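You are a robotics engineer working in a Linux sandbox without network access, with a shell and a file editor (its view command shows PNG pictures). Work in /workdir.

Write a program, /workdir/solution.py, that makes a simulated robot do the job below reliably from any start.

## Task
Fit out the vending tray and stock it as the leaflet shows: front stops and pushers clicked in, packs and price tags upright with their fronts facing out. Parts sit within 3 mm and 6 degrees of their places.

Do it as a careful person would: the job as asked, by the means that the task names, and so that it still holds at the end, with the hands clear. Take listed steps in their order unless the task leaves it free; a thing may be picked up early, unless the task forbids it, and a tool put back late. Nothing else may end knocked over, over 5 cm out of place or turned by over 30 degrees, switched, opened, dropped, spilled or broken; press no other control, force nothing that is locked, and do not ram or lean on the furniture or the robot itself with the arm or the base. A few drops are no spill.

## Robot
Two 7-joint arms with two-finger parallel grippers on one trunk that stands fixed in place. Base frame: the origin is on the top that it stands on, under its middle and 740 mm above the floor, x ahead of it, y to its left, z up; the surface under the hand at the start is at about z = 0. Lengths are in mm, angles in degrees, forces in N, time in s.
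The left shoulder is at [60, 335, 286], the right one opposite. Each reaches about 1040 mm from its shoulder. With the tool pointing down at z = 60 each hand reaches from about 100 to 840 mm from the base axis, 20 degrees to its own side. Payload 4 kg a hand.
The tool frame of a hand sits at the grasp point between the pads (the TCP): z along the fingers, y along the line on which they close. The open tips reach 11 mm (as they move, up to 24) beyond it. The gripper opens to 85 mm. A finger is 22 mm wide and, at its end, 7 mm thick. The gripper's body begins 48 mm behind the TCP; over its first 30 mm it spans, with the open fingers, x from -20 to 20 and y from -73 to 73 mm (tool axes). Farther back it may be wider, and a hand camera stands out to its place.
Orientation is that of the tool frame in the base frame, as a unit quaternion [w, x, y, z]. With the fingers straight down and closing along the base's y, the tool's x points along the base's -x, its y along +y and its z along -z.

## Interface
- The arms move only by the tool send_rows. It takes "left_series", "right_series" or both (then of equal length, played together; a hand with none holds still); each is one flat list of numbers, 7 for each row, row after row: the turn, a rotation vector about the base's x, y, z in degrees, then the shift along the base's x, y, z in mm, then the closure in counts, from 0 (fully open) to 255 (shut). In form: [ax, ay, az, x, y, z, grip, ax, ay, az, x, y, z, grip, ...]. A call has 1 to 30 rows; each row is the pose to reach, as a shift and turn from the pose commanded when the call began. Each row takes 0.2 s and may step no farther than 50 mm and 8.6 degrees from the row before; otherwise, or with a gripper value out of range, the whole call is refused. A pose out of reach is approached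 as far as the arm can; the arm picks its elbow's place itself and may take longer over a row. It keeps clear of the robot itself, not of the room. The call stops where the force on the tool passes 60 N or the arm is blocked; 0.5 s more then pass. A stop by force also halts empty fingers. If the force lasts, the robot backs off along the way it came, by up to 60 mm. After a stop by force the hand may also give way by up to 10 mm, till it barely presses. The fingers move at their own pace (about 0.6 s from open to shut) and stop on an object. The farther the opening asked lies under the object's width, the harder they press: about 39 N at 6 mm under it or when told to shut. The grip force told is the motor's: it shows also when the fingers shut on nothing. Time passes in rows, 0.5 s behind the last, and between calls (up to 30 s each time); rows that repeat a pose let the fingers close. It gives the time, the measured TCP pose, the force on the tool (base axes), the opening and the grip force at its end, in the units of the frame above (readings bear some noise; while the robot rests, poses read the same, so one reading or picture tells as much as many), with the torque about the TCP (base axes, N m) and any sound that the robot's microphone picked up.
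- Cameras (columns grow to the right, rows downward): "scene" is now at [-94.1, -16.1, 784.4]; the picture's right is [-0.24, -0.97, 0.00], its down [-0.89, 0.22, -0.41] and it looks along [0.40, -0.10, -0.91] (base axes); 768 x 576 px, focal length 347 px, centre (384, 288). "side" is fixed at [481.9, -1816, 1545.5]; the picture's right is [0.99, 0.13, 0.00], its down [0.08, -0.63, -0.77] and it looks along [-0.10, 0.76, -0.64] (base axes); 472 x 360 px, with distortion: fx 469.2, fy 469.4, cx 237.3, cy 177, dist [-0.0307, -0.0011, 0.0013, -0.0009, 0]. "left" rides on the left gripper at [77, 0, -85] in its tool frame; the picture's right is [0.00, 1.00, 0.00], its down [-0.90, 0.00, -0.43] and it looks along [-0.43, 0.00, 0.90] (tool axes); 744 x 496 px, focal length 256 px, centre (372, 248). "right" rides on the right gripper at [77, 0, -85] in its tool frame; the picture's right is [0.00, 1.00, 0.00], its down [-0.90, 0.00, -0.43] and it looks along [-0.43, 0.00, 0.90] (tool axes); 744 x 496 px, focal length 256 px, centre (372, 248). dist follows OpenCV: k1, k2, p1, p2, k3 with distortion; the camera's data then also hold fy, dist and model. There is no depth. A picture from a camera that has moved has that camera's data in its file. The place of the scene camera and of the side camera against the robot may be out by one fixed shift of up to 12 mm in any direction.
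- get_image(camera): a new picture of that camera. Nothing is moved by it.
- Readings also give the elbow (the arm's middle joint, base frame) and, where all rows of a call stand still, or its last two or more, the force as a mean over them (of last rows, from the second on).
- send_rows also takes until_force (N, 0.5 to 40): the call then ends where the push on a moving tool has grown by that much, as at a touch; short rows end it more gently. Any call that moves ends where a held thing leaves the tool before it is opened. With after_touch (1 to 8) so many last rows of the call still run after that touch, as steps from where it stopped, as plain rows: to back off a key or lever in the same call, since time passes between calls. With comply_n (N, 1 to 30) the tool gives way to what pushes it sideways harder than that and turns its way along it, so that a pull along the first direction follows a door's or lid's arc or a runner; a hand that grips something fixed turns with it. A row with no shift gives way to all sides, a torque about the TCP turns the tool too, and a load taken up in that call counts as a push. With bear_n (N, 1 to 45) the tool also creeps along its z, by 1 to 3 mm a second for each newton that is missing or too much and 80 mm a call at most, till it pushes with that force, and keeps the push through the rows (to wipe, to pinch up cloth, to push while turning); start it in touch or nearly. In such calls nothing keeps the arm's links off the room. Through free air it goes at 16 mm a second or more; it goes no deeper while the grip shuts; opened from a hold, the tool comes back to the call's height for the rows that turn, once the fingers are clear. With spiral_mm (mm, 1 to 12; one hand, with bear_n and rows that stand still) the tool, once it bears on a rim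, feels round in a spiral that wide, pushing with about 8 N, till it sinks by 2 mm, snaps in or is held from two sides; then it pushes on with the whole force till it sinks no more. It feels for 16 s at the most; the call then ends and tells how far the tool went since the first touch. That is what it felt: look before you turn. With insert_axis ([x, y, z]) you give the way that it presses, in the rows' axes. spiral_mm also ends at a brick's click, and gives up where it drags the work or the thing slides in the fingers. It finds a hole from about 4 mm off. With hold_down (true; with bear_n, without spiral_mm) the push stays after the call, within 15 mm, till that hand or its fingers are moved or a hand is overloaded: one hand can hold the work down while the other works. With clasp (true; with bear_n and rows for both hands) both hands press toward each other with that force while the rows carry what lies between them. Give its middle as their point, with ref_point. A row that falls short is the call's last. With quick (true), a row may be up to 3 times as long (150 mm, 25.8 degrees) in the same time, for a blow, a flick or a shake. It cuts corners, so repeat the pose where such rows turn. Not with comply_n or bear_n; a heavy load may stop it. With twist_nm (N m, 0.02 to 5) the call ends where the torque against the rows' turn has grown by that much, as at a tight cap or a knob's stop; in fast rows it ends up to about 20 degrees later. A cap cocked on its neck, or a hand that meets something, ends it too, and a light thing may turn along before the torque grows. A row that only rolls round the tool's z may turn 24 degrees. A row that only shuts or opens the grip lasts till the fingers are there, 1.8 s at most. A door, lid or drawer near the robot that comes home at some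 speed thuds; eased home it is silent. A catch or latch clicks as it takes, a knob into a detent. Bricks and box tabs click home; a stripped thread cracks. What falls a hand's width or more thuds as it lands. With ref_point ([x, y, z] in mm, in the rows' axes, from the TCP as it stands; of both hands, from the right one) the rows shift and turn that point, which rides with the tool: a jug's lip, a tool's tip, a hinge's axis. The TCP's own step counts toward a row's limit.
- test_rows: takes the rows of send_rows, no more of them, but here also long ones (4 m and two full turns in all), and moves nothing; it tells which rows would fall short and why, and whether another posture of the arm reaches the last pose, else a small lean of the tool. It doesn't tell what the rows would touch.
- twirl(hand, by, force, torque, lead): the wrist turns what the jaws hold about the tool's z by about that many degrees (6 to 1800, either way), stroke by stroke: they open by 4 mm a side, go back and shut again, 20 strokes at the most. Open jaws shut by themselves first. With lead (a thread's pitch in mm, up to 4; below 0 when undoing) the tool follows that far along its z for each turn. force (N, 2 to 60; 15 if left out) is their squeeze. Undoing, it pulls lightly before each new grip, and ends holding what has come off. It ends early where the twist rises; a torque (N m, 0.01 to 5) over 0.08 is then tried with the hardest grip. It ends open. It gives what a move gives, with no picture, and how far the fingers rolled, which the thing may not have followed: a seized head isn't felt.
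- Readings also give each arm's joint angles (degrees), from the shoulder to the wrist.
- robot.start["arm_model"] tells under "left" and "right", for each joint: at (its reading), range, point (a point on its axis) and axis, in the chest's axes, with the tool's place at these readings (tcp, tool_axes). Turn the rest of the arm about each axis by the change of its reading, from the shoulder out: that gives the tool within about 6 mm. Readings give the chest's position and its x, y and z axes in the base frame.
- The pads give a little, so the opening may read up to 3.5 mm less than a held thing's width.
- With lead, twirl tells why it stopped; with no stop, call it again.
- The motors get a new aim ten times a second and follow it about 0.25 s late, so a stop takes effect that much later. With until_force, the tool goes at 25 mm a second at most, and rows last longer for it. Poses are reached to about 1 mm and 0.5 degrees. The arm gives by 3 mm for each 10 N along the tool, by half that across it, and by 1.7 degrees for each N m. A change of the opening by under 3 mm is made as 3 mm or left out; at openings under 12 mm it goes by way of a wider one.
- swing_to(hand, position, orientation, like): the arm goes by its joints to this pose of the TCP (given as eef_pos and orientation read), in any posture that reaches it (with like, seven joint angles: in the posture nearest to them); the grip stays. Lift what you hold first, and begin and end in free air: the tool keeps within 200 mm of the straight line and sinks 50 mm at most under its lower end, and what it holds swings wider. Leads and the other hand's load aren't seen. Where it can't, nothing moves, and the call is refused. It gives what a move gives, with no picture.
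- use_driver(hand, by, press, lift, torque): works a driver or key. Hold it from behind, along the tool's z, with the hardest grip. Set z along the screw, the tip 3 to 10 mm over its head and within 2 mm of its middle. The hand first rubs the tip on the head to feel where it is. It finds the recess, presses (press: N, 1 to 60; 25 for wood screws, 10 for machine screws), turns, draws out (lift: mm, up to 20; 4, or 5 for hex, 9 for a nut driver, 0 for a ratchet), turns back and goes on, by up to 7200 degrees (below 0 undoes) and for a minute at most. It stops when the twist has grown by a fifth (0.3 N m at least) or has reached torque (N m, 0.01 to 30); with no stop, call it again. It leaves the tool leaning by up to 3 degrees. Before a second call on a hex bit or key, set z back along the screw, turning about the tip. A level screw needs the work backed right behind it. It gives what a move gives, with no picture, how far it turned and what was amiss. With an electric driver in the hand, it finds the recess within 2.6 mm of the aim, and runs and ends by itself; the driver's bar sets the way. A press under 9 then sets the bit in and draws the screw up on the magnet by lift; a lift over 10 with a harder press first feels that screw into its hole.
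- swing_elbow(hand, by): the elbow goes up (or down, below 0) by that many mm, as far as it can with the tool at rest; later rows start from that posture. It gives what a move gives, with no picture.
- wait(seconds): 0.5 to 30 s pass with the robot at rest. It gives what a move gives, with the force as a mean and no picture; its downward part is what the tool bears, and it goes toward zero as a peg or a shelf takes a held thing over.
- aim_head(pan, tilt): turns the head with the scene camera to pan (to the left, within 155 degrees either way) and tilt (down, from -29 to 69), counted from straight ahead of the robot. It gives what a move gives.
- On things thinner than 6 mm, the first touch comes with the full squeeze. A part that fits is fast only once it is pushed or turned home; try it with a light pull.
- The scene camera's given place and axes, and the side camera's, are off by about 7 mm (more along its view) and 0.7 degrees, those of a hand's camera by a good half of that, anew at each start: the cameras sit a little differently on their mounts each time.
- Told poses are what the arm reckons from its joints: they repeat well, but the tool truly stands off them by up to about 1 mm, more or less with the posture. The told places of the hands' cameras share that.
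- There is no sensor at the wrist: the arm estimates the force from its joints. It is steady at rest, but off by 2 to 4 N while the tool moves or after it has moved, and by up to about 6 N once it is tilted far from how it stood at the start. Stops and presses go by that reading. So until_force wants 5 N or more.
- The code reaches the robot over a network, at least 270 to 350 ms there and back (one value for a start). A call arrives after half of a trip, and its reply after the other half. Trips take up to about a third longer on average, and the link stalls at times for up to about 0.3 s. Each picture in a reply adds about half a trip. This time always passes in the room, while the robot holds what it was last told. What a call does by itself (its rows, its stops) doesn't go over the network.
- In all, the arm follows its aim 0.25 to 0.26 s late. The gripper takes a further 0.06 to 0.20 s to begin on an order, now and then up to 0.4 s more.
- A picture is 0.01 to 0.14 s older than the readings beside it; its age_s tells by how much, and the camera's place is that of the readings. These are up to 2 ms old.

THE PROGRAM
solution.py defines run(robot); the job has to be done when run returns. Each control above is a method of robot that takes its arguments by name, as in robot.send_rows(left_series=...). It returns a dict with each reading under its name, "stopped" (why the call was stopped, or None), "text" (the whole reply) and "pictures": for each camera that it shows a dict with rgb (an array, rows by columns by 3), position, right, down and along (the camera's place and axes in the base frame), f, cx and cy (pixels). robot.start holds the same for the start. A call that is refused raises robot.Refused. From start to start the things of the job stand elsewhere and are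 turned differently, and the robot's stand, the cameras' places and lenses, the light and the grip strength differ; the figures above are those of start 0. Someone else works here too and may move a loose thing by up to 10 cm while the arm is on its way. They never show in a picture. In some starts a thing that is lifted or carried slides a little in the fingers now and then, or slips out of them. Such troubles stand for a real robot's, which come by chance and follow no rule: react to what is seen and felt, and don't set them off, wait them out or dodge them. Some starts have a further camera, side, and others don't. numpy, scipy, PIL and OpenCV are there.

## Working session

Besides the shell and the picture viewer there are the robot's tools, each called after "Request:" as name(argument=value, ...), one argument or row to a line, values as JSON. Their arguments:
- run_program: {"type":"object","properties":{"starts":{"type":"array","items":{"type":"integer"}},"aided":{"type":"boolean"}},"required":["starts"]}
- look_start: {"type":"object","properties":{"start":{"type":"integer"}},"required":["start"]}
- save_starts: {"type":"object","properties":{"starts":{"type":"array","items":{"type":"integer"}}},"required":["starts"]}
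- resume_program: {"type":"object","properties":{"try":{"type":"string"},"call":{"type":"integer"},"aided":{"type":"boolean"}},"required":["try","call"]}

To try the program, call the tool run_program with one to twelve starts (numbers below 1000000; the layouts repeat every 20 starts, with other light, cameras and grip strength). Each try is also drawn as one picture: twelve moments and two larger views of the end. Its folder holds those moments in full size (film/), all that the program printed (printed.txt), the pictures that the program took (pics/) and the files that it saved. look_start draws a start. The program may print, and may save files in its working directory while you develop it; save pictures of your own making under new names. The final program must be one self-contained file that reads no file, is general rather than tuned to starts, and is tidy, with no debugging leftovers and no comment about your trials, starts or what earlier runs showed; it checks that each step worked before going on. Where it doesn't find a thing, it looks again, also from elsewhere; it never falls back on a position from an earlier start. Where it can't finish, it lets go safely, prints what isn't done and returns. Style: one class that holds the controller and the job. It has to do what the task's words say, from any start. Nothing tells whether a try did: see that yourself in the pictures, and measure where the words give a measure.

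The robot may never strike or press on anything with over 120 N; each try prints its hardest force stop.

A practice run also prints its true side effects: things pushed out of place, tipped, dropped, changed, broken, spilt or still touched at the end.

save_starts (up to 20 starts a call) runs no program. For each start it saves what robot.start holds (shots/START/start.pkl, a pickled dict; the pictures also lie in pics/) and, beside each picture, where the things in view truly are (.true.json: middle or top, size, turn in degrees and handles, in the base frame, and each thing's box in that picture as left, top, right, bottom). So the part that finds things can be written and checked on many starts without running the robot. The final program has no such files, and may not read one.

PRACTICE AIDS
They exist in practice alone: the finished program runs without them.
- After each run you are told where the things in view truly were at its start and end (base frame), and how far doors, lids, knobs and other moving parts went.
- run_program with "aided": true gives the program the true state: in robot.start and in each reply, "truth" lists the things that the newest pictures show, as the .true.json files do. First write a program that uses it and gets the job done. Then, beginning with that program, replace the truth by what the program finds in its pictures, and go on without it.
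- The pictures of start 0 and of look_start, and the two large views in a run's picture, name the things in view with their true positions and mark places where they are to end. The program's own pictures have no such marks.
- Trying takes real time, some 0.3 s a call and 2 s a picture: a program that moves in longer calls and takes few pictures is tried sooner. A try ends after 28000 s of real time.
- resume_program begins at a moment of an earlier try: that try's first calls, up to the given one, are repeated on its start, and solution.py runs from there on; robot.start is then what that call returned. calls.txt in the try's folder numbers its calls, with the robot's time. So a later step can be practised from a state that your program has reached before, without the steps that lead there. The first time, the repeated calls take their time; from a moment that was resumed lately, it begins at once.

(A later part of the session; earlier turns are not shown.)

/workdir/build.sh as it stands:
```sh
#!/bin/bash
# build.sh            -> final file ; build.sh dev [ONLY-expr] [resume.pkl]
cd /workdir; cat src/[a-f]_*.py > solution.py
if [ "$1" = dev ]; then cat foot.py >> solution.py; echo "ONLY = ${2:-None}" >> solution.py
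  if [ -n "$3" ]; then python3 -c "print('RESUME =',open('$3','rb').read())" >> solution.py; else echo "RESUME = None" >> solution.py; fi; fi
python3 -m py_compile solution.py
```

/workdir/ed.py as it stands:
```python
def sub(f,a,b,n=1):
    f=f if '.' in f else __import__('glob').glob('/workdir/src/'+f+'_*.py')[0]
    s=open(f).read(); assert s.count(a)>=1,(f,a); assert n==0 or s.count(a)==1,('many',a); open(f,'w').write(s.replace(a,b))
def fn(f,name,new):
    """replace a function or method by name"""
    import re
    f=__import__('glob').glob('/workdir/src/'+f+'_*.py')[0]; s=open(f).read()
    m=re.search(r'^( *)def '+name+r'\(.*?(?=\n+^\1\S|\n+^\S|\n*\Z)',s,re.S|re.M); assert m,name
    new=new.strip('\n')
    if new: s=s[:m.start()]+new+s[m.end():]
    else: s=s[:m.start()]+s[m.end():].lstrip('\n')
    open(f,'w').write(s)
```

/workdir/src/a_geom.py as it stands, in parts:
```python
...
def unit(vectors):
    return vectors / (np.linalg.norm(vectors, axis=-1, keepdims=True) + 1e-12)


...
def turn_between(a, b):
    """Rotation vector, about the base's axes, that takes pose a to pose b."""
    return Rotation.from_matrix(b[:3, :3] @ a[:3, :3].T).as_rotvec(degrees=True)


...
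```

```bash
cd /workdir; cut -c1-330 runs/014_start28/log.txt | grep -v note | head -70
```

```text
   0.0   test l 22 [-20. 765. 300.] every row is in reach
   5.5    l 22   [-19.6 765.1 299.2] e [ 0.4  0.1 -0.8][-0.1  0.1 -0.4] F [ 0.1 -1.  -1. ] g 85.1 0.1
   5.5   test r 28 [ -20. -765.  300.] right hand would fall short: row 27 (row 27: joint 6, 7 at its end (1 is at the shoulder); short by 25.0 mm and 215.0 degrees; another posture of the 
   5.5   test r 25 [ -20. -765.  300.] right hand would fall short: row 24 (row 24: joint 6, 7 at its end (1 is at the shoulder); short by 26.0 mm and 212.0 degrees; another posture of the 
   5.5   test r 25 [ -20. -765.  300.] right hand would fall short: row 24 (row 24: joint 6, 7 at its end (1 is at the shoulder); short by 26.0 mm and 210.0 degrees; another posture of the 
   5.5   test r 28 [ -20. -765.  300.] right hand would fall short: row 26 (row 26: joint 6, 7 at its end (1 is at the shoulder); short by 25.0 mm and 204.0 degrees; another posture of the 
   5.5 !! survey no clear way for the right hand
   5.5 - unwind
   7.9    r 1 15  [375.9  -5.9 340.3] e [0. 0. 0.][0. 0. 0.] F [0. 0. 0.] g 85.1 0.1
  17.0    r 1   [ -19.9 -765.6  299.9] e [ 0.1 -0.6 -0.1][-0.1  0.  -0.3] F [ 0.  -1.3  0.1] g 85.1 0.1
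  18.4 look 1 scene call 11 []
  18.4 - view_of
  27.0    l 27   [313.4  12.7 295.4] e [-0.9 -0.4  0.4][-0.   0.3  0.1] F [-0.4  0.6  0.2] g 85.1 0.1
  27.0 look 2 left call 14 [  45   15   -8   92    2   74 -113]
  27.0 - view_of
  31.2    l 12   [296.4  68.9 144.8] e [-0.6  0.8 -0.2][ 0.2 -0.1 -0.1] F [-0.3 -0.6 -1.1] g 85.1 0.0
  31.2 look 3 left call 17 [ 28  21 -25 117  13  44 -31]
  31.2 - view_of
  36.0    l 15   [349.   72.9  69.9] e [-0.  -0.4 -0.1][ 0.1  0.1 -0.1] F [-0.5 -0.5  1.1] g 85.1 0.0
  36.0 look 4 left call 20 [ 14  38 -40 115  38  40  42]
  36.0 - view_of
  40.8    l 15   [351.   37.3 145.3] e [0.3 0.2 0.3][-0.1  0.   0.2] F [-0.7  1.1 -1.2] g 85.1 0.1
  40.8 look 5 left call 23 [  3  46 -70 105  48  65 120]
  40.8 - view_of
  45.1    l 9   [453.7 337.3 275.2] e [-0.  -1.1  0.2][-0.1  0.2 -0.1] F [-0.6 -0.7 -0.7] g 85.1 0.1
  45.1 look 6 left call 26 [-49  31 -74  95  30  78 120]
  45.1 - view_of
  51.2    l 21   [-20.7 763.9 300. ] e [-0.7 -1.1  0. ][-0.1 -0.4  0.2] F [-0.3  0.  -1. ] g 85.1 0.2
  58.5    r 30   [500.8  43.8 278.7] e [ 0.2  0.2 -0.4][-0.2 -0.  -0.3] F [ 0.3 -2.   0.6] g 85.1 0.1
  60.7    r 7   [285.5 237.2 274.6] e [ 0.2 -0.5 -0.4][ 0.  -0.2 -0.3] F [ 0.1 -0.5 -0.6] g 85.1 0.1
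  60.7 look 7 right call 32 [  62   46  -19   45   14   90 -135]
  60.7 - view_of
  64.0    r 4   [314.9  81.3 295.3] e [0.6 0.7 0.3][ 0.3 -0.2  0.2] F [-0.2 -0.3  0.2] g 85.1 0.0
  64.0 look 8 right call 35 [  46   26  -20   77    9   78 -125]
  64.0 - view_of
  69.0    r 12   [297.4  25.3 145. ] e [ 0.4 -0.3  0. ][-0.   0.1 -0.1] F [-0.2  0.1  1.8] g 85.1 0.0
  69.0 look 9 right call 38 [ 29  33 -40 103  26  54 -51]
  69.0 - view_of
  73.8    r 15   [348.9  20.   69.7] e [-0.1 -0.4 -0.3][ 0.   0.  -0.3] F [ 0.3 -0.1  0.3] g 85.1 0.0
  73.8 look 10 right call 41 [ 17  52 -56 102  52  56  25]
  73.8 - view_of
  78.6    r 15   [350.9  56.2 145.3] e [ 0.2 -0.4  0.3][ 0.1 -0.2  0.4] F [-0.8  0.2 -0.3] g 85.1 0.1
  78.6 look 11 right call 44 [ 15  59 -79  92  59  80 110]
  78.6 - view_of
  78.6   test r 42 [ 445.3 -213.2  275. ] right hand would fall short: row 12, 13, 14, 15, 16, 17, 18, 19 (row 12: joint 6, 7 at its end (1 is at the shoulder); short by 5.0 mm and 106.0 degre
  78.6   test r 42 [ 445.3 -213.2  275. ] right hand would fall short: row 12, 13, 14, 15, 16, 17, 18, 19, 20 (row 12: joint 6, 7 at its end (1 is at the shoulder); short by 5.0 mm and 108.0 d
  78.6   test r 42 [ 445.3 -213.2  275. ] right hand would fall short: row 12, 13, 14, 15, 16, 17, 18, 19 (row 12: joint 6, 7 at its end (1 is at the shoulder); short by 5.0 mm and 105.0 degre
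  78.6   test r 42 [ 445.3 -213.2  275. ] right hand would fall short: row 12, 13, 14, 15, 16, 17, 18, 19 (row 12: joint 6, 7 at its end (1 is at the shoulder); short by 6.0 mm and 102.0 degre
  78.6 !! view_of no clear way for the right hand
  78.6 - unwind
  86.9    r 23 15  [350.9  55.5 280.7] e [ 0.  -0.7  0.7][ 0.  -0.  -0.2] F [-1.3 -0.4 -0.4] g 85.1 0.1
  94.8    r 1   [ -19.2 -764.8  300. ] e [0.8 0.2 0. ][0.2 0.2 0. ] F [-0.6 -0.1 -0.4] g 85.1 0.0
  96.1 look 12 scene call 53 []
  96.1 - view_of
 105.3    l 27   [315.4  13.7 294.7] e [ 1.1  0.6 -0.3][ 0.1 -0.1  0. ] F [ 0.   1.  -0.8] g 85.1 0.1
 105.3 look 13 left call 56 [  20   19  -43   91   14   75 -124]
 105.3 - view_of
 109.6    l 12   [297.7  68.1 145.5] e [ 0.7 -0.   0.5][ 0.2 -0.2 -0. ] F [-0.5 -0.9 -0.1] g 85.1 0.1
 109.6 look 14 left call 59 [  5  32 -60 116  36  52 -55]
 109.6 - view_of
 114.5    l 15   [349.3  74.   70. ] e [0.2 0.7 0. ][ 0.1 -0.1 -0.3] F [-0.4 -0.3 -1.2] g 85.1 0.0
 114.5 look 15 left call 62 [ -1  56 -71 115  64  62  19]
 114.5 - view_of
 120.1    l 15   [350.6  37.6 144.7] e [-0.1  0.5 -0.3][0.  0.  0.2] F [-1.4  0.3 -0.3] g 85.1 0.0
 120.1 look 16 left call 65 [  0  64 -92 105  65  86 104]
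 120.1 - view_of
 124.0    l 9   [453.8 339.  275.2] e [0.1 0.6 0.2][ 0.1 -0.1  0. ] F [-0.3  0.2  1. ] g 85.1 0.0
 124.0 look 17 left call 68 [ -49   54 -104   95   53   98   96]
 124.0 - view_of
 129.8    l 20   [-20.5 765.2 300.2] e [-0.5  0.2  0.2][ 0.1 -0.3 -0.1] F [-0.9  0.6  0.7] g 85.1 0.1
```

```bash
cd /workdir; python3 - <<'E'
from ed import *
fn('f','series','''
    def series(self, hand, poses):
        """Tool poses as rows from the pose last commanded; their turns run on past half a circle."""
        aim, rows, turned = self.aims[hand], [], np.zeros(3)
        grip = np.clip(round(255 * (1 - self.gaps[hand] / 85.3)), 0, 255)
        for pose in poses:
            ways = turn_between(aim, pose) + np.outer((0, -360, 360), unit(turn_between(aim, pose)))
            turned = ways[np.argmin(np.linalg.norm(ways - turned, axis=1))]
            rows += map(float, (*turned, *(pose - aim)[:3, 3], grip))
        return {hand + "_series": rows}
''')
E
grep -n "test" runs/014_start28/log.txt | cut -c1-250 | tail -5; ./build.sh dev "[0,1,2,3]"
```

```text
6:   5.5   test r 28 [ -20. -765.  300.] right hand would fall short: row 26 (row 26: joint 6, 7 at its end (1 is at the shoulder); short by 25.0 mm and 204.0 degrees; another posture of the 
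45:  78.6   test r 42 [ 445.3 -213.2  275. ] right hand would fall short: row 12, 13, 14, 15, 16, 17, 18, 19 (row 12: joint 6, 7 at its end (1 is at the shoulder); short by 5.0 mm and 106.0 degre
46:  78.6   test r 42 [ 445.3 -213.2  275. ] right hand would fall short: row 12, 13, 14, 15, 16, 17, 18, 19, 20 (row 12: joint 6, 7 at its end (1 is at the shoulder); short by 5.0 mm and 108.0 d
47:  78.6   test r 42 [ 445.3 -213.2  275. ] right hand would fall short: row 12, 13, 14, 15, 16, 17, 18, 19 (row 12: joint 6, 7 at its end (1 is at the shoulder); short by 5.0 mm and 105.0 degre
48:  78.6   test r 42 [ 445.3 -213.2  275. ] right hand would fall short: row 12, 13, 14, 15, 16, 17, 18, 19 (row 12: joint 6, 7 at its end (1 is at the shoulder); short by 6.0 mm and 102.0 degre
```

Request:
run_program(
  starts=[28,30],
  aided=true,
)

```text
start 28: the program ran to its end; ended at 444 s after 202 calls; force stops 0; side effects: none; picture: runs/015_start28/film.png
truly, at the start (base frame, mm): lane divider middle [401.0, 402.0, 2.0], turned 87.0 degrees; lane divider middle [398.0, 327.0, 24.0], turned -90.0 degrees; lane divider middle [398.0, 293.0, 24.0], turned -90.0 degrees; lane divider middle [398.0, 259.0, 24.0], turned -90.0 degrees; price tag middle [463.0, -25.0, 20.0], turned -90.0 degrees; small battery pack middle [202.0, -166.0, 37.0], turned -120.0 degrees; small battery pack middle [286.0, -185.0, 37.0], turned -90.0 degrees; price tag middle [463.0, 125.0, 20.0], turned -90.0 degrees; wall charger pack middle [424.0, -213.0, 53.0], turned -84.0 degrees; price tag middle [463.0, 50.0, 20.0], turned -90.0 degrees; data cable pack middle [335.0, -162.0, 37.0], turned -88.0 degrees; data cable pack middle [342.0, -257.0, 37.0], turned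 -106.0 degrees; front stop middle [208.0, 252.0, 15.0], turned -80.0 degrees; lane pusher middle [367.0, 462.0, 25.0], turned -87.0 degrees; front stop middle [154.0, 297.0, 15.0], turned -112.0 degrees; lane pusher middle [435.0, 445.0, 25.0], turned -86.0 degrees
truly, at the end (base frame, mm): lane divider middle [327.0, 90.0, 32.0], turned 90.0 degrees; lane divider middle [327.0, 10.0, 32.0], turned 90.0 degrees; lane divider middle [328.0, 150.0, 32.0], turned 90.0 degrees; lane divider middle [327.0, -50.0, 32.0], turned -90.0 degrees; price tag middle [463.0, -25.0, 20.0], turned -90.0 degrees; small battery pack middle [202.0, -166.0, 37.0], turned -120.0 degrees; small battery pack middle [286.0, -185.0, 37.0], turned -90.0 degrees; price tag middle [463.0, 125.0, 20.0], turned -90.0 degrees; wall charger pack middle [424.0, -213.0, 53.0], turned -84.0 degrees; price tag middle [463.0, 50.0, 20.0], turned -90.0 degrees; data cable pack middle [335.0, -162.0, 37.0], turned -88.0 degrees; data cable pack middle [342.0, -257.0, 37.0], turned -106.0 degrees; front stop middle [208.0, 252.0, 15.0], turned -80.0 degrees; lane pusher middle [367.0, 462.0, 25.0], turned -87.0 degrees; front stop middle [154.0, 297.0, 15.0], turned -112.0 degrees; lane pusher middle [435.0, 445.0, 25.0], turned -86.0 degrees
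white divider at x -8, y -40: the divider left the hand
The tray is fitted out and stocked.
cpu 75 clock 443.6

start 30: the program ran to its end; ended at 306 s after 136 calls; force stops 0; side effects: none; picture: runs/015_start30/film.png
truly, at the start (base frame, mm): lane divider middle [348.0, 261.0, 24.0], turned -90.0 degrees; lane divider middle [348.0, 227.0, 24.0], turned -90.0 degrees; lane divider middle [348.0, 193.0, 24.0], turned -90.0 degrees; lane divider middle [348.0, 159.0, 24.0], turned -90.0 degrees; price tag middle [413.0, -125.0, 20.0], turned -90.0 degrees; small battery pack middle [108.0, -128.0, 37.0], turned -66.0 degrees; small battery pack middle [173.0, -340.0, 37.0], turned -77.0 degrees; price tag middle [413.0, 25.0, 20.0], turned -90.0 degrees; wall charger pack middle [403.0, -391.0, 53.0], turned -102.0 degrees; price tag middle [413.0, -50.0, 20.0], turned -90.0 degrees; data cable pack middle [276.0, -254.0, 37.0], turned -91.0 degrees; data cable pack middle [386.0, -309.0, 37.0], turned -68.0 degrees; front stop middle [251.0, 121.0, 4.0], turned -39.0 degrees; lane pusher middle [429.0, 345.0, 25.0], turned -79.0 degrees; front stop middle [178.0, 277.0, 15.0], turned -60.0 degrees; lane pusher middle [498.0, 270.0, 25.0], turned -96.0 degrees
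truly, at the end (base frame, mm): lane divider middle [277.0, 51.0, 32.0], turned 90.0 degrees; lane divider middle [276.0, -9.0, 32.0], turned 90.0 degrees; lane divider middle [277.0, -89.0, 32.0], turned -90.0 degrees; lane divider middle [277.0, -149.0, 32.0], turned -90.0 degrees; price tag middle [413.0, -125.0, 20.0], turned -90.0 degrees; small battery pack middle [108.0, -128.0, 37.0], turned -66.0 degrees; small battery pack middle [173.0, -340.0, 37.0], turned -77.0 degrees; price tag middle [413.0, 25.0, 20.0], turned -90.0 degrees; wall charger pack middle [403.0, -391.0, 53.0], turned -102.0 degrees; price tag middle [413.0, -50.0, 20.0], turned -90.0 degrees; data cable pack middle [276.0, -254.0, 37.0], turned -91.0 degrees; data cable pack middle [386.0, -309.0, 37.0], turned -68.0 degrees; front stop middle [251.0, 121.0, 4.0], turned -39.0 degrees; lane pusher middle [429.0, 345.0, 25.0], turned -79.0 degrees; front stop middle [178.0, 277.0, 15.0], turned -60.0 degrees; lane pusher middle [498.0, 270.0, 25.0], turned -96.0 degrees
The tray is fitted out and stocked.
cpu 80 clock 305.4
```

```bash
cd /workdir; grep -h "test\|!!" runs/015_start*/log.txt | cut -c1-250; rm -rf src_ctx7; cp -r src src_ctx7; ./build.sh dev
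```

```text
   0.0   test l 22 [-20. 765. 300.] every row is in reach
   6.2   test r 28 [ -20. -765.  300.] every row is in reach
 199.1 !! send the divider left the hand
   0.0   test l 24 [-20. 765. 300.] every row is in reach
   6.7   test r 24 [ -20. -765.  300.] every row is in reach
```

Request:
run_program(
  starts=[40,41,42,43,46,47,48,49,50,52,55,57],
)

```text
start 40: the program ran to its end; ended at 1177 s after 582 calls; force stops 0; side effects: none; picture: runs/016_start40/film.png
truly, at the start (base frame, mm): lane divider middle [342.0, 252.0, 2.0], turned 88.0 degrees; lane divider middle [348.0, 177.0, 24.0], turned -90.0 degrees; lane divider middle [348.0, 143.0, 24.0], turned -90.0 degrees; lane divider middle [360.0, 73.0, 6.0], turned 128.0 degrees; price tag middle [413.0, -175.0, 20.0], turned -90.0 degrees; small battery pack middle [164.0, -353.0, 37.0], turned -111.0 degrees; small battery pack middle [138.0, -277.0, 37.0], turned -56.0 degrees; price tag middle [413.0, -25.0, 20.0], turned -90.0 degrees; wall charger pack middle [435.0, -387.0, 53.0], turned -58.0 degrees; price tag middle [413.0, -100.0, 20.0], turned -90.0 degrees; data cable pack middle [424.0, -280.0, 37.0], turned -96.0 degrees; data cable pack middle [310.0, -362.0, 37.0], turned -131.0 degrees; front stop middle [162.0, 125.0, 3.0], turned 72.0 degrees; lane pusher middle [278.0, 308.0, 25.0], turned -86.0 degrees; front stop middle [207.0, 211.0, 15.0], turned -65.0 degrees; lane pusher middle [395.0, 295.0, 25.0], turned -119.0 degrees
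truly, at the end (base frame, mm): lane divider middle [277.0, 0.0, 32.0], turned 90.0 degrees; lane divider middle [277.0, -140.0, 32.0], turned 90.0 degrees; lane divider middle [277.0, -200.0, 32.0], turned -90.0 degrees; lane divider middle [277.0, -60.0, 32.0], turned -90.0 degrees; price tag middle [185.0, -31.0, 28.0], turned -90.0 degrees; small battery pack middle [235.0, -29.0, 49.0], turned -90.0 degrees; small battery pack middle [264.0, -30.0, 49.0], turned -90.0 degrees; price tag middle [185.0, -100.0, 28.0], turned -89.0 degrees; wall charger pack middle [250.0, -101.0, 65.0], turned -89.0 degrees; price tag middle [185.0, -170.0, 28.0], turned -90.0 degrees; data cable pack middle [264.0, -170.0, 49.0], turned -90.0 degrees; data cable pack middle [236.0, -170.0, 49.0], turned -90.0 degrees; front stop middle [213.0, -170.0, 27.0], turned -90.0 degrees; lane pusher middle [291.0, -30.0, 37.0], turned -90.0 degrees; front stop middle [213.0, -30.0, 27.0], turned -89.0 degrees; lane pusher middle [291.0, -100.0, 37.0], turned -89.0 degrees
The tray is fitted out and stocked.
cpu 169 clock 1176.5

start 41: the program ran to its end; ended at 1248 s after 622 calls; force stops 0; side effects: none; picture: runs/016_start41/film.png
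truly, at the start (base frame, mm): lane divider middle [395.0, 319.0, 24.0], turned -80.0 degrees; lane divider middle [398.0, 277.0, 24.0], turned -90.0 degrees; lane divider middle [397.0, 242.0, 24.0], turned -90.0 degrees; lane divider middle [408.0, 181.0, 20.0], turned -97.0 degrees; price tag middle [463.0, -75.0, 20.0], turned -90.0 degrees; small battery pack middle [286.0, -227.0, 37.0], turned 103.0 degrees; small battery pack middle [181.0, -234.0, 37.0], turned -127.0 degrees; price tag middle [463.0, 75.0, 20.0], turned -90.0 degrees; wall charger pack middle [503.0, -381.0, 53.0], turned 72.0 degrees; price tag middle [463.0, 0.0, 20.0], turned -90.0 degrees; data cable pack middle [375.0, -210.0, 37.0], turned -121.0 degrees; data cable pack middle [438.0, -198.0, 37.0], turned -66.0 degrees; front stop middle [155.0, 184.0, 15.0], turned -62.0 degrees; lane pusher middle [372.0, 377.0, 25.0], turned -64.0 degrees; front stop middle [282.0, 230.0, 15.0], turned -101.0 degrees; lane pusher middle [526.0, 346.0, 25.0], turned -118.0 degrees
truly, at the end (base frame, mm): lane divider middle [327.0, 41.0, 32.0], turned -90.0 degrees; lane divider middle [327.0, 100.0, 32.0], turned -90.0 degrees; lane divider middle [327.0, -40.0, 32.0], turned -90.0 degrees; lane divider middle [327.0, -100.0, 32.0], turned 90.0 degrees; price tag middle [235.0, 71.0, 28.0], turned -90.0 degrees; small battery pack middle [286.0, 70.0, 49.0], turned -90.0 degrees; small battery pack middle [312.0, 70.0, 49.0], turned -90.0 degrees; price tag middle [235.0, 0.0, 28.0], turned -90.0 degrees; wall charger pack middle [301.0, 1.0, 65.0], turned -90.0 degrees; price tag middle [235.0, -70.0, 28.0], turned -90.0 degrees; data cable pack middle [314.0, -70.0, 49.0], turned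 -90.0 degrees; data cable pack middle [286.0, -70.0, 49.0], turned -90.0 degrees; front stop middle [263.0, 0.0, 27.0], turned -90.0 degrees; lane pusher middle [341.0, 0.0, 37.0], turned -90.0 degrees; front stop middle [263.0, 70.0, 27.0], turned -90.0 degrees; lane pusher middle [341.0, 70.0, 37.0], turned -90.0 degrees
white divider at x -8, y 40: the divider left the hand
white divider at x -8, y 40: the divider left the hand
blue front stop at x -72, y -70: the front stop left the hand
purple small pack at x -49, y 70: the small pack is off by 3.2 mm and 5.0 degrees
purple small pack at x -49, y 70: the small pack left the hand
The tray is fitted out and stocked.
cpu 212 clock 1248.2

start 42: the program ran to its end; ended at 328 s after 163 calls; force stops 0; side effects: vt divider4 is still touched; picture: runs/016_start42/film.png
truly, at the start (base frame, mm): lane divider middle [398.0, 211.0, 24.0], turned -90.0 degrees; lane divider middle [398.0, 177.0, 24.0], turned -90.0 degrees; lane divider middle [398.0, 143.0, 24.0], turned -90.0 degrees; lane divider middle [412.0, 69.0, 5.0], turned -90.0 degrees; price tag middle [463.0, -175.0, 20.0], turned -90.0 degrees; small battery pack middle [156.0, -217.0, 37.0], turned -53.0 degrees; small battery pack middle [197.0, -388.0, 37.0], turned -52.0 degrees; price tag middle [463.0, -25.0, 20.0], turned -90.0 degrees; wall charger pack middle [403.0, -480.0, 53.0], turned -79.0 degrees; price tag middle [463.0, -100.0, 20.0], turned -90.0 degrees; data cable pack middle [471.0, -294.0, 37.0], turned -149.0 degrees; data cable pack middle [390.0, -391.0, 37.0], turned 126.0 degrees; front stop middle [165.0, -2.0, 3.0], turned 11.0 degrees; lane pusher middle [344.0, 325.0, 25.0], turned -115.0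 degrees; front stop middle [159.0, 74.0, 15.0], turned -78.0 degrees; lane pusher middle [500.0, 253.0, 25.0], turned -108.0 degrees
truly, at the end (base frame, mm): lane divider middle [327.0, -200.0, 32.0], turned -90.0 degrees; lane divider middle [327.0, -60.0, 32.0], turned 90.0 degrees; lane divider middle [327.0, -140.0, 32.0], turned 90.0 degrees; lane divider middle [351.0, 120.0, 163.0], turned -76.0 degrees; price tag middle [463.0, -175.0, 20.0], turned -90.0 degrees; small battery pack middle [156.0, -217.0, 37.0], turned -53.0 degrees; small battery pack middle [197.0, -388.0, 37.0], turned -52.0 degrees; price tag middle [463.0, -25.0, 20.0], turned -90.0 degrees; wall charger pack middle [403.0, -480.0, 53.0], turned -79.0 degrees; price tag middle [463.0, -100.0, 20.0], turned -90.0 degrees; data cable pack middle [471.0, -294.0, 37.0], turned -149.0 degrees; data cable pack middle [390.0, -391.0, 37.0], turned 126.0 degrees; front stop middle [165.0, -2.0, 3.0], turned 11.0 degrees; lane pusher middle [344.0, 325.0, 25.0], turned -115.0 degrees; front stop middle [159.0, 74.0, 15.0], turned -78.0 degrees; lane pusher middle [500.0, 253.0, 25.0], turned -108.0 degrees
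white divider at x -8, y 100: the taking hand met something
white divider at x -8, y 100: row 1 steps farther than a row can; nothing moved
white divider at x -8, y 100: row 1 steps farther than a row can; nothing moved
white divider at x -8, y 100: row 1 steps farther than a row can; nothing moved
white divider at x -8, y 100: row 1 steps farther than a row can; nothing moved
white divider at x -8, y 100: row 1 steps farther than a row can; nothing moved
white divider at x -8, y 100: row 1 steps farther than a row can; nothing moved
white divider at x -8, y 100: row 1 steps farther than a row can; nothing moved
white divider at x -8, y 100: row 1 steps farther than a row can; nothing moved
white divider at x -8, y 100: row 1 steps farther than a row can; nothing moved
white divider at x -8, y 100: row 1 steps farther than a row can; nothing moved
white divider at x -8, y 100: row 1 steps farther than a row can; nothing moved
Withdrawing: row 1 steps farther than a row can; nothing moved
Withdrawing: row 1 steps farther than a row can; nothing moved
Withdrawing: row 1 steps farther than a row can; nothing moved
Withdrawing: row 1 steps farther than a row can; nothing moved
Not done: white divider at x -8, y 100; blue front stop at x -72, y 70; blue front stop at x -72, y 0; blue front stop at x -72, y -70; orange pusher at x 6, y 70; orange pusher at x 6, y 0; orange pusher at x 6, y -70; purple price tag at x -100, y 70; red price tag at x -100, y 0; teal price tag at x -100, y -70; purple small pack at x -22, y 70; purple small pack at x -49, y 70; teal small pack at x -22, y -70; teal small pack at x -49, y -70; red large pack at x -36, y 0
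cpu 88 clock 303.5

start 43: the program ran to its end; ended at 1078 s after 518 calls; force stops 0; side effects: none; picture: runs/016_start43/film.png
truly, at the start (base frame, mm): lane divider middle [330.0, 193.0, 20.0], turned -87.0 degrees; lane divider middle [348.0, 127.0, 24.0], turned -90.0 degrees; lane divider middle [346.0, 22.0, 20.0], turned -91.0 degrees; lane divider middle [348.0, 59.0, 24.0], turned -90.0 degrees; price tag middle [413.0, -225.0, 20.0], turned -90.0 degrees; small battery pack middle [198.0, -377.0, 37.0], turned 170.0 degrees; small battery pack middle [143.0, -384.0, 37.0], turned -90.0 degrees; price tag middle [413.0, -75.0, 20.0], turned -90.0 degrees; wall charger pack middle [443.0, -496.0, 53.0], turned -80.0 degrees; price tag middle [413.0, -150.0, 20.0], turned -90.0 degrees; data cable pack middle [322.0, -377.0, 37.0], turned -110.0 degrees; data cable pack middle [226.0, -464.0, 37.0], turned -113.0 degrees; front stop middle [135.0, 31.0, 15.0], turned -85.0 degrees; lane pusher middle [290.0, 275.0, 25.0], turned -95.0 degrees; front stop middle [212.0, 98.0, 3.0], turned -1.0 degrees; lane pusher middle [380.0, 286.0, 25.0], turned -74.0 degrees
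truly, at the end (base frame, mm): lane divider middle [277.0, -51.0, 32.0], turned -90.0 degrees; lane divider middle [278.0, -251.0, 32.0], turned 90.0 degrees; lane divider middle [277.0, -191.0, 32.0], turned 90.0 degrees; lane divider middle [277.0, -110.0, 32.0], turned 90.0 degrees; price tag middle [185.0, -81.0, 28.0], turned -90.0 degrees; small battery pack middle [263.0, -80.0, 49.0], turned -90.0 degrees; small battery pack middle [235.0, -81.0, 49.0], turned -90.0 degrees; price tag middle [185.0, -151.0, 28.0], turned -90.0 degrees; wall charger pack middle [250.0, -150.0, 65.0], turned -90.0 degrees; price tag middle [185.0, -221.0, 28.0], turned -90.0 degrees; data cable pack middle [264.0, -221.0, 49.0], turned -90.0 degrees; data cable pack middle [236.0, -221.0, 49.0], turned -90.0 degrees; front stop middle [213.0, -80.0, 27.0], turned -90.0 degrees; front stop middle [213.0, -150.0, 27.0], turned -90.0 degrees; front stop middle [213.0, -220.0, 27.0], turned -91.0 degrees
The tray is fitted out and stocked.
cpu 167 clock 1077.6

start 46: the program ran to its end; ended at 1034 s after 500 calls; force stops 0; side effects: none; picture: runs/016_start46/film.png
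truly, at the start (base frame, mm): lane divider middle [429.0, 298.0, 20.0], turned -91.0 degrees; lane divider middle [398.0, 227.0, 24.0], turned -90.0 degrees; lane divider middle [398.0, 193.0, 24.0], turned -90.0 degrees; lane divider middle [398.0, 159.0, 24.0], turned -90.0 degrees; price tag middle [463.0, -125.0, 20.0], turned -90.0 degrees; small battery pack middle [146.0, -172.0, 37.0], turned -107.0 degrees; small battery pack middle [254.0, -280.0, 37.0], turned -94.0 degrees; price tag middle [463.0, 25.0, 20.0], turned -90.0 degrees; wall charger pack middle [432.0, -344.0, 53.0], turned -107.0 degrees; price tag middle [463.0, -50.0, 20.0], turned -90.0 degrees; data cable pack middle [428.0, -248.0, 37.0], turned -58.0 degrees; data cable pack middle [298.0, -369.0, 37.0], turned -84.0 degrees; front stop middle [237.0, 144.0, 3.0], turned -156.0 degrees; lane pusher middle [236.0, 317.0, 25.0], turned -82.0 degrees; front stop middle [219.0, 249.0, 15.0], turned -82.0 degrees; lane pusher middle [421.0, 376.0, 25.0], turned -66.0 degrees
truly, at the end (base frame, mm): lane divider middle [328.0, 50.0, 32.0], turned 90.0 degrees; lane divider middle [327.0, -10.0, 32.0], turned 90.0 degrees; lane divider middle [327.0, -89.0, 32.0], turned 90.0 degrees; lane divider middle [327.0, -149.0, 32.0], turned 90.0 degrees; price tag middle [235.0, 20.0, 28.0], turned -90.0 degrees; small battery pack middle [313.0, 20.0, 49.0], turned -90.0 degrees; small battery pack middle [287.0, 20.0, 49.0], turned -90.0 degrees; price tag middle [235.0, -50.0, 28.0], turned -90.0 degrees; wall charger pack middle [299.0, -50.0, 65.0], turned -90.0 degrees; price tag middle [235.0, -119.0, 28.0], turned -90.0 degrees; data cable pack middle [314.0, -120.0, 49.0], turned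 -90.0 degrees; data cable pack middle [287.0, -120.0, 49.0], turned -90.0 degrees; front stop middle [263.0, -50.0, 27.0], turned -90.0 degrees; lane pusher middle [341.0, 20.0, 37.0], turned -90.0 degrees; front stop middle [263.0, 20.0, 27.0], turned -90.0 degrees; lane pusher middle [341.0, -50.0, 37.0], turned -90.0 degrees
The tray is fitted out and stocked.
cpu 159 clock 1033.7

start 47: the program ran to its end; ended at 977 s after 479 calls; force stops 0; side effects: none; picture: runs/016_start47/film.png
truly, at the start (base frame, mm): lane divider middle [410.0, 249.0, 2.0], turned 73.0 degrees; lane divider middle [398.0, 177.0, 24.0], turned -90.0 degrees; lane divider middle [398.0, 143.0, 24.0], turned -90.0 degrees; lane divider middle [398.0, 109.0, 24.0], turned -90.0 degrees; price tag middle [463.0, -175.0, 20.0], turned -90.0 degrees; small battery pack middle [236.0, -325.0, 37.0], turned -79.0 degrees; small battery pack middle [290.0, -349.0, 37.0], turned -110.0 degrees; price tag middle [463.0, -25.0, 20.0], turned -90.0 degrees; wall charger pack middle [351.0, -503.0, 53.0], turned -96.0 degrees; price tag middle [463.0, -100.0, 20.0], turned -90.0 degrees; data cable pack middle [388.0, -330.0, 37.0], turned -84.0 degrees; data cable pack middle [455.0, -322.0, 37.0], turned -117.0 degrees; front stop middle [171.0, 67.0, 3.0], turned -109.0 degrees; lane pusher middle [238.0, 320.0, 25.0], turned -70.0 degrees; front stop middle [262.0, 203.0, 15.0], turned -74.0 degrees; lane pusher middle [572.0, 175.0, 25.0], turned -114.0 degrees
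truly, at the end (base frame, mm): lane divider middle [327.0, 0.0, 32.0], turned 90.0 degrees; lane divider middle [328.0, -200.0, 32.0], turned -90.0 degrees; lane divider middle [328.0, -60.0, 32.0], turned -90.0 degrees; lane divider middle [327.0, -140.0, 32.0], turned 90.0 degrees; price tag middle [235.0, -29.0, 28.0], turned -90.0 degrees; small battery pack middle [314.0, -30.0, 49.0], turned -90.0 degrees; small battery pack middle [285.0, -30.0, 49.0], turned -91.0 degrees; price tag middle [235.0, -99.0, 28.0], turned -90.0 degrees; wall charger pack middle [299.0, -100.0, 65.0], turned -90.0 degrees; price tag middle [235.0, -170.0, 28.0], turned -90.0 degrees; data cable pack middle [314.0, -170.0, 49.0], turned -90.0 degrees; data cable pack middle [288.0, -169.0, 49.0], turned -90.0 degrees; front stop middle [263.0, -170.0, 27.0], turned -91.0 degrees; lane pusher middle [341.0, -100.0, 37.0], turned -90.0 degrees; front stop middle [263.0, -30.0, 27.0], turned -90.0 degrees; front stop middle [263.0, -100.0, 27.0], turned -90.0 degrees
The tray is fitted out and stocked.
cpu 153 clock 976.5

start 48: the program ran to its end; ended at 1182 s after 605 calls; force stops 0; side effects: none; picture: runs/016_start48/film.png
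truly, at the start (base frame, mm): lane divider middle [401.0, 402.0, 2.0], turned 87.0 degrees; lane divider middle [398.0, 327.0, 24.0], turned -90.0 degrees; lane divider middle [398.0, 293.0, 24.0], turned -90.0 degrees; lane divider middle [398.0, 259.0, 24.0], turned -90.0 degrees; price tag middle [463.0, -25.0, 20.0], turned -90.0 degrees; small battery pack middle [202.0, -166.0, 37.0], turned -120.0 degrees; small battery pack middle [286.0, -185.0, 37.0], turned -90.0 degrees; price tag middle [463.0, 125.0, 20.0], turned -90.0 degrees; wall charger pack middle [424.0, -213.0, 53.0], turned -84.0 degrees; price tag middle [463.0, 50.0, 20.0], turned -90.0 degrees; data cable pack middle [335.0, -162.0, 37.0], turned -88.0 degrees; data cable pack middle [342.0, -257.0, 37.0], turned -106.0 degrees; front stop middle [208.0, 252.0, 15.0], turned -80.0 degrees; lane pusher middle [367.0, 462.0, 25.0], turned -87.0 degrees; front stop middle [154.0, 297.0, 15.0], turned -112.0 degrees; lane pusher middle [435.0, 445.0, 25.0], turned -86.0 degrees
truly, at the end (base frame, mm): lane divider middle [327.0, 151.0, 32.0], turned 90.0 degrees; lane divider middle [327.0, 90.0, 32.0], turned 90.0 degrees; lane divider middle [327.0, 11.0, 32.0], turned -90.0 degrees; lane divider middle [328.0, -49.0, 32.0], turned 90.0 degrees; price tag middle [235.0, 120.0, 28.0], turned -90.0 degrees; small battery pack middle [286.0, 120.0, 49.0], turned -90.0 degrees; small battery pack middle [314.0, 120.0, 49.0], turned -91.0 degrees; price tag middle [235.0, 50.0, 28.0], turned -90.0 degrees; wall charger pack middle [300.0, 50.0, 65.0], turned -90.0 degrees; price tag middle [235.0, -20.0, 28.0], turned -90.0 degrees; data cable pack middle [312.0, -17.0, 49.0], turned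 -90.0 degrees; data cable pack middle [286.0, -18.0, 49.0], turned -90.0 degrees; front stop middle [263.0, 120.0, 27.0], turned -90.0 degrees; front stop middle [263.0, -20.0, 27.0], turned -90.0 degrees; front stop middle [263.0, 50.0, 27.0], turned -90.0 degrees; lane pusher middle [341.0, -20.0, 37.0], turned -90.0 degrees
teal small pack at x -49, y -70: the small pack left the hand
teal small pack at x -49, y -70: the small pack does not go into its place
teal small pack at x -49, y -70: the small pack does not go into its place
The tray is fitted out and stocked.
cpu 177 clock 1182.0

start 49: the program ran to its end; ended at 862 s after 409 calls; force stops 0; side effects: none; picture: runs/016_start49/film.png
truly, at the start (base frame, mm): lane divider middle [406.0, 289.0, 20.0], turned -92.0 degrees; lane divider middle [398.0, 227.0, 24.0], turned -90.0 degrees; lane divider middle [398.0, 193.0, 24.0], turned -90.0 degrees; lane divider middle [385.0, 129.0, 20.0], turned -90.0 degrees; price tag middle [463.0, -125.0, 20.0], turned -90.0 degrees; small battery pack middle [161.0, -207.0, 37.0], turned -127.0 degrees; small battery pack middle [167.0, -316.0, 37.0], turned -73.0 degrees; price tag middle [463.0, 25.0, 20.0], turned -90.0 degrees; wall charger pack middle [398.0, -437.0, 53.0], turned -112.0 degrees; price tag middle [463.0, -50.0, 20.0], turned -90.0 degrees; data cable pack middle [435.0, -262.0, 37.0], turned 117.0 degrees; data cable pack middle [334.0, -304.0, 37.0], turned -55.0 degrees; front stop middle [234.0, 183.0, 15.0], turned -80.0 degrees; lane pusher middle [380.0, 331.0, 25.0], turned -94.0 degrees; front stop middle [212.0, 256.0, 15.0], turned -68.0 degrees; lane pusher middle [473.0, 373.0, 25.0], turned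 -108.0 degrees
truly, at the end (base frame, mm): lane divider middle [326.0, 50.0, 32.0], turned 90.0 degrees; lane divider middle [327.0, -10.0, 32.0], turned -90.0 degrees; lane divider middle [327.0, -90.0, 32.0], turned -90.0 degrees; lane divider middle [327.0, -150.0, 32.0], turned 90.0 degrees; price tag middle [538.0, -448.0, 16.0], turned 151.0 degrees; small battery pack middle [340.0, -569.0, 37.0], turned 30.0 degrees; small battery pack middle [297.0, -329.0, 37.0], turned -30.0 degrees; price tag middle [537.0, -327.0, 16.0], turned -149.0 degrees; wall charger pack middle [398.0, -437.0, 53.0], turned -112.0 degrees; price tag middle [617.0, -366.0, 16.0], turned -150.0 degrees; data cable pack middle [499.0, -527.0, 37.0], turned 150.0 degrees; data cable pack middle [417.0, -288.0, 37.0], turned -30.0 degrees; front stop middle [263.0, 20.0, 27.0], turned -89.0 degrees; lane pusher middle [368.0, 290.0, 23.0], turned -11.0 degrees; front stop middle [263.0, -50.0, 27.0], turned -89.0 degrees; lane pusher middle [341.0, 20.0, 37.0], turned -89.0 degrees
orange pusher at x 6, y 0: the pusher left the hand
orange pusher at x 6, y -70: the pusher cannot be grasped where it is
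orange pusher at x 6, y -70: what is in the way cannot be grasped
orange pusher at x 6, y -70: what is in the way cannot be grasped
orange pusher at x 6, y -70: what is in the way cannot be grasped
orange pusher at x 6, y -70: what is in the way cannot be grasped
orange pusher at x 6, y -70: what is in the way cannot be grasped
orange pusher at x 6, y -70: what is in the way cannot be grasped
orange pusher at x 6, y -70: what is in the way cannot be grasped
orange pusher at x 6, y -70: what is in the way cannot be grasped
orange pusher at x 6, y -70: what is in the way cannot be grasped
orange pusher at x 6, y -70: what is in the way cannot be grasped
orange pusher at x 6, y -70: what is in the way cannot be grasped
Not done: orange pusher at x 6, y -70; purple price tag at x -100, y 70; red price tag at x -100, y 0; teal price tag at x -100, y -70; purple small pack at x -22, y 70; purple small pack at x -49, y 70; teal small pack at x -22, y -70; teal small pack at x -49, y -70; red large pack at x -36, y 0
cpu 174 clock 861.5

start 50: the program ran to its end; ended at 1138 s after 567 calls; force stops 0; side effects: none; picture: runs/016_start50/film.png
truly, at the start (base frame, mm): lane divider middle [348.0, 261.0, 24.0], turned -90.0 degrees; lane divider middle [348.0, 227.0, 24.0], turned -90.0 degrees; lane divider middle [348.0, 193.0, 24.0], turned -90.0 degrees; lane divider middle [348.0, 159.0, 24.0], turned -90.0 degrees; price tag middle [413.0, -125.0, 20.0], turned -90.0 degrees; small battery pack middle [108.0, -128.0, 37.0], turned -66.0 degrees; small battery pack middle [173.0, -340.0, 37.0], turned -77.0 degrees; price tag middle [413.0, 25.0, 20.0], turned -90.0 degrees; wall charger pack middle [403.0, -391.0, 53.0], turned -102.0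 degrees; price tag middle [413.0, -50.0, 20.0], turned -90.0 degrees; data cable pack middle [276.0, -254.0, 37.0], turned -91.0 degrees; data cable pack middle [386.0, -309.0, 37.0], turned -68.0 degrees; front stop middle [251.0, 121.0, 4.0], turned -39.0 degrees; lane pusher middle [429.0, 345.0, 25.0], turned -79.0 degrees; front stop middle [178.0, 277.0, 15.0], turned -60.0 degrees; lane pusher middle [498.0, 270.0, 25.0], turned -96.0 degrees
truly, at the end (base frame, mm): lane divider middle [277.0, 50.0, 32.0], turned 90.0 degrees; lane divider middle [277.0, -10.0, 32.0], turned 90.0 degrees; lane divider middle [277.0, -90.0, 32.0], turned -90.0 degrees; lane divider middle [277.0, -150.0, 32.0], turned -90.0 degrees; price tag middle [185.0, 20.0, 28.0], turned -90.0 degrees; small battery pack middle [265.0, 19.0, 49.0], turned -91.0 degrees; small battery pack middle [237.0, 19.0, 49.0], turned -90.0 degrees; price tag middle [185.0, -50.0, 28.0], turned -90.0 degrees; wall charger pack middle [249.0, -50.0, 65.0], turned -90.0 degrees; price tag middle [185.0, -120.0, 28.0], turned -90.0 degrees; data cable pack middle [264.0, -121.0, 49.0], turned -90.0 degrees; data cable pack middle [236.0, -121.0, 49.0], turned -90.0 degrees; front stop middle [213.0, -120.0, 27.0], turned -90.0 degrees; lane pusher middle [291.0, -50.0, 37.0], turned -90.0 degrees; front stop middle [213.0, -50.0, 27.0], turned -90.0 degrees; lane pusher middle [291.0, 20.0, 37.0], turned -90.0 degrees
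white divider at x -8, y 100: the divider left the hand
red price tag at x -100, y 0: the price tag left the hand
red large pack at x -36, y 0: the large pack left the hand
The tray is fitted out and stocked.
cpu 192 clock 1138.1

start 52: the program ran to its end; ended at 1329 s after 658 calls; force stops 0; side effects: none; picture: runs/016_start52/film.png
truly, at the start (base frame, mm): lane divider middle [297.0, 287.0, 20.0], turned -94.0 degrees; lane divider middle [298.0, 227.0, 24.0], turned -90.0 degrees; lane divider middle [298.0, 193.0, 24.0], turned -90.0 degrees; lane divider middle [338.0, 122.0, 20.0], turned -91.0 degrees; price tag middle [363.0, -125.0, 20.0], turned -90.0 degrees; small battery pack middle [115.0, -251.0, 37.0], turned -112.0 degrees; small battery pack middle [303.0, -301.0, 37.0], turned -98.0 degrees; price tag middle [363.0, 25.0, 20.0], turned -90.0 degrees; wall charger pack middle [354.0, -427.0, 53.0], turned -102.0 degrees; price tag middle [363.0, -50.0, 20.0], turned -90.0 degrees; data cable pack middle [339.0, -227.0, 37.0], turned -149.0 degrees; data cable pack middle [161.0, -324.0, 37.0], turned -58.0 degrees; front stop middle [161.0, 164.0, 15.0], turned -104.0 degrees; lane pusher middle [135.0, 239.0, 25.0], turned -74.0 degrees; front stop middle [183.0, 296.0, 15.0], turned -103.0 degrees; lane pusher middle [447.0, 251.0, 25.0], turned -102.0 degrees
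truly, at the end (base frame, mm): lane divider middle [228.0, 49.0, 32.0], turned -90.0 degrees; lane divider middle [227.0, -10.0, 32.0], turned -90.0 degrees; lane divider middle [227.0, -91.0, 32.0], turned -90.0 degrees; lane divider middle [228.0, -150.0, 32.0], turned 90.0 degrees; price tag middle [135.0, 19.0, 28.0], turned -90.0 degrees; small battery pack middle [186.0, 20.0, 49.0], turned -90.0 degrees; small battery pack middle [213.0, 20.0, 49.0], turned -90.0 degrees; price tag middle [135.0, -51.0, 28.0], turned -90.0 degrees; wall charger pack middle [201.0, -51.0, 65.0], turned -90.0 degrees; price tag middle [135.0, -121.0, 28.0], turned -90.0 degrees; data cable pack middle [214.0, -120.0, 49.0], turned -90.0 degrees; data cable pack middle [187.0, -121.0, 49.0], turned -90.0 degrees; front stop middle [163.0, 20.0, 27.0], turned -90.0 degrees; lane pusher middle [241.0, 19.0, 37.0], turned -90.0 degrees; front stop middle [163.0, -50.0, 27.0], turned -89.0 degrees; lane pusher middle [241.0, -51.0, 37.0], turned -90.0 degrees
white divider at x -8, y 40: the divider does not go into its place
blue front stop at x -72, y 70: the front stop left the hand
orange pusher at x 6, y 70: the pusher does not go into its place
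orange pusher at x 6, y 70: the pusher does not go into its place
orange pusher at x 6, y 70: the pusher left the hand
orange pusher at x 6, y 0: the taking hand met something
The tray is fitted out and stocked.
cpu 203 clock 1329.2

start 55: the program ran to its end; ended at 1025 s after 505 calls; force stops 0; side effects: none; picture: runs/016_start55/film.png
truly, at the start (base frame, mm): lane divider middle [407.0, 234.0, 20.0], turned -93.0 degrees; lane divider middle [398.0, 177.0, 24.0], turned -90.0 degrees; lane divider middle [409.0, 82.0, 20.0], turned -89.0 degrees; lane divider middle [398.0, 109.0, 24.0], turned -90.0 degrees; price tag middle [463.0, -175.0, 20.0], turned -90.0 degrees; small battery pack middle [240.0, -305.0, 37.0], turned -83.0 degrees; small battery pack middle [149.0, -323.0, 37.0], turned -85.0 degrees; price tag middle [463.0, -25.0, 20.0], turned -90.0 degrees; wall charger pack middle [528.0, -423.0, 53.0], turned -105.0 degrees; price tag middle [463.0, -100.0, 20.0], turned -90.0 degrees; data cable pack middle [408.0, -314.0, 37.0], turned 165.0 degrees; data cable pack middle [312.0, -302.0, 37.0], turned -81.0 degrees; front stop middle [143.0, -35.0, 3.0], turned -111.0 degrees; lane pusher middle [485.0, 281.0, 25.0], turned -58.0 degrees; front stop middle [153.0, 195.0, 15.0], turned -115.0 degrees; lane pusher middle [559.0, 251.0, 25.0], turned -83.0 degrees
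truly, at the end (base frame, mm): lane divider middle [327.0, -201.0, 32.0], turned 90.0 degrees; lane divider middle [327.0, 0.0, 32.0], turned -90.0 degrees; lane divider middle [328.0, -60.0, 32.0], turned -90.0 degrees; lane divider middle [327.0, -141.0, 32.0], turned -90.0 degrees; price tag middle [235.0, -31.0, 28.0], turned -90.0 degrees; small battery pack middle [313.0, -30.0, 49.0], turned -90.0 degrees; small battery pack middle [286.0, -30.0, 49.0], turned -90.0 degrees; price tag middle [235.0, -100.0, 28.0], turned -90.0 degrees; wall charger pack middle [299.0, -100.0, 65.0], turned -90.0 degrees; price tag middle [234.0, -171.0, 28.0], turned -90.0 degrees; data cable pack middle [313.0, -170.0, 49.0], turned -90.0 degrees; data cable pack middle [286.0, -171.0, 49.0], turned -90.0 degrees; front stop middle [263.0, -170.0, 27.0], turned -90.0 degrees; lane pusher middle [341.0, -30.0, 37.0], turned -90.0 degrees; front stop middle [263.0, -30.0, 27.0], turned -90.0 degrees; lane pusher middle [341.0, -100.0, 37.0], turned -90.0 degrees
purple small pack at x -49, y 70: no clear way for the left hand
purple small pack at x -49, y 70: no clear way for the left hand
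The tray is fitted out and stocked.
cpu 177 clock 1025.0

start 57: the program ran to its end; ended at 1186 s after 567 calls; force stops 0; side effects: none; picture: runs/016_start57/film.png
truly, at the start (base frame, mm): lane divider middle [349.0, 333.0, 20.0], turned -90.0 degrees; lane divider middle [348.0, 277.0, 24.0], turned -90.0 degrees; lane divider middle [348.0, 243.0, 24.0], turned -90.0 degrees; lane divider middle [359.0, 168.0, 5.0], turned -90.0 degrees; price tag middle [413.0, -75.0, 20.0], turned -90.0 degrees; small battery pack middle [145.0, -199.0, 37.0], turned -85.0 degrees; small battery pack middle [142.0, -266.0, 37.0], turned -150.0 degrees; price tag middle [413.0, 75.0, 20.0], turned -90.0 degrees; wall charger pack middle [459.0, -379.0, 53.0], turned 31.0 degrees; price tag middle [413.0, 0.0, 20.0], turned -90.0 degrees; data cable pack middle [234.0, -212.0, 37.0], turned -74.0 degrees; data cable pack middle [306.0, -214.0, 37.0], turned -82.0 degrees; front stop middle [114.0, 84.0, 3.0], turned -81.0 degrees; lane pusher middle [325.0, 415.0, 25.0], turned -84.0 degrees; front stop middle [167.0, 211.0, 15.0], turned -87.0 degrees; lane pusher middle [461.0, 296.0, 25.0], turned -98.0 degrees
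truly, at the end (base frame, mm): lane divider middle [277.0, 40.0, 32.0], turned -90.0 degrees; lane divider middle [277.0, -40.0, 32.0], turned -90.0 degrees; lane divider middle [277.0, -100.0, 32.0], turned -90.0 degrees; lane divider middle [276.0, 101.0, 32.0], turned -90.0 degrees; price tag middle [184.0, 70.0, 28.0], turned -90.0 degrees; small battery pack middle [263.0, 71.0, 49.0], turned -90.0 degrees; small battery pack middle [235.0, 71.0, 49.0], turned -90.0 degrees; price tag middle [184.0, 1.0, 28.0], turned -90.0 degrees; wall charger pack middle [251.0, 1.0, 65.0], turned -90.0 degrees; price tag middle [184.0, -70.0, 28.0], turned -90.0 degrees; data cable pack middle [264.0, -69.0, 49.0], turned -90.0 degrees; data cable pack middle [235.0, -70.0, 49.0], turned -90.0 degrees; front stop middle [213.0, 0.0, 27.0], turned -90.0 degrees; lane pusher middle [290.0, 0.0, 37.0], turned -90.0 degrees; front stop middle [213.0, 70.0, 27.0], turned -89.0 degrees; lane pusher middle [290.0, 70.0, 37.0], turned -90.0 degrees
white divider at x -8, y 40: the divider left the hand
white divider at x -8, y 40: the divider left the hand
blue front stop at x -72, y -70: the front stop left the hand
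The tray is fitted out and stocked.
cpu 186 clock 1186.1
```

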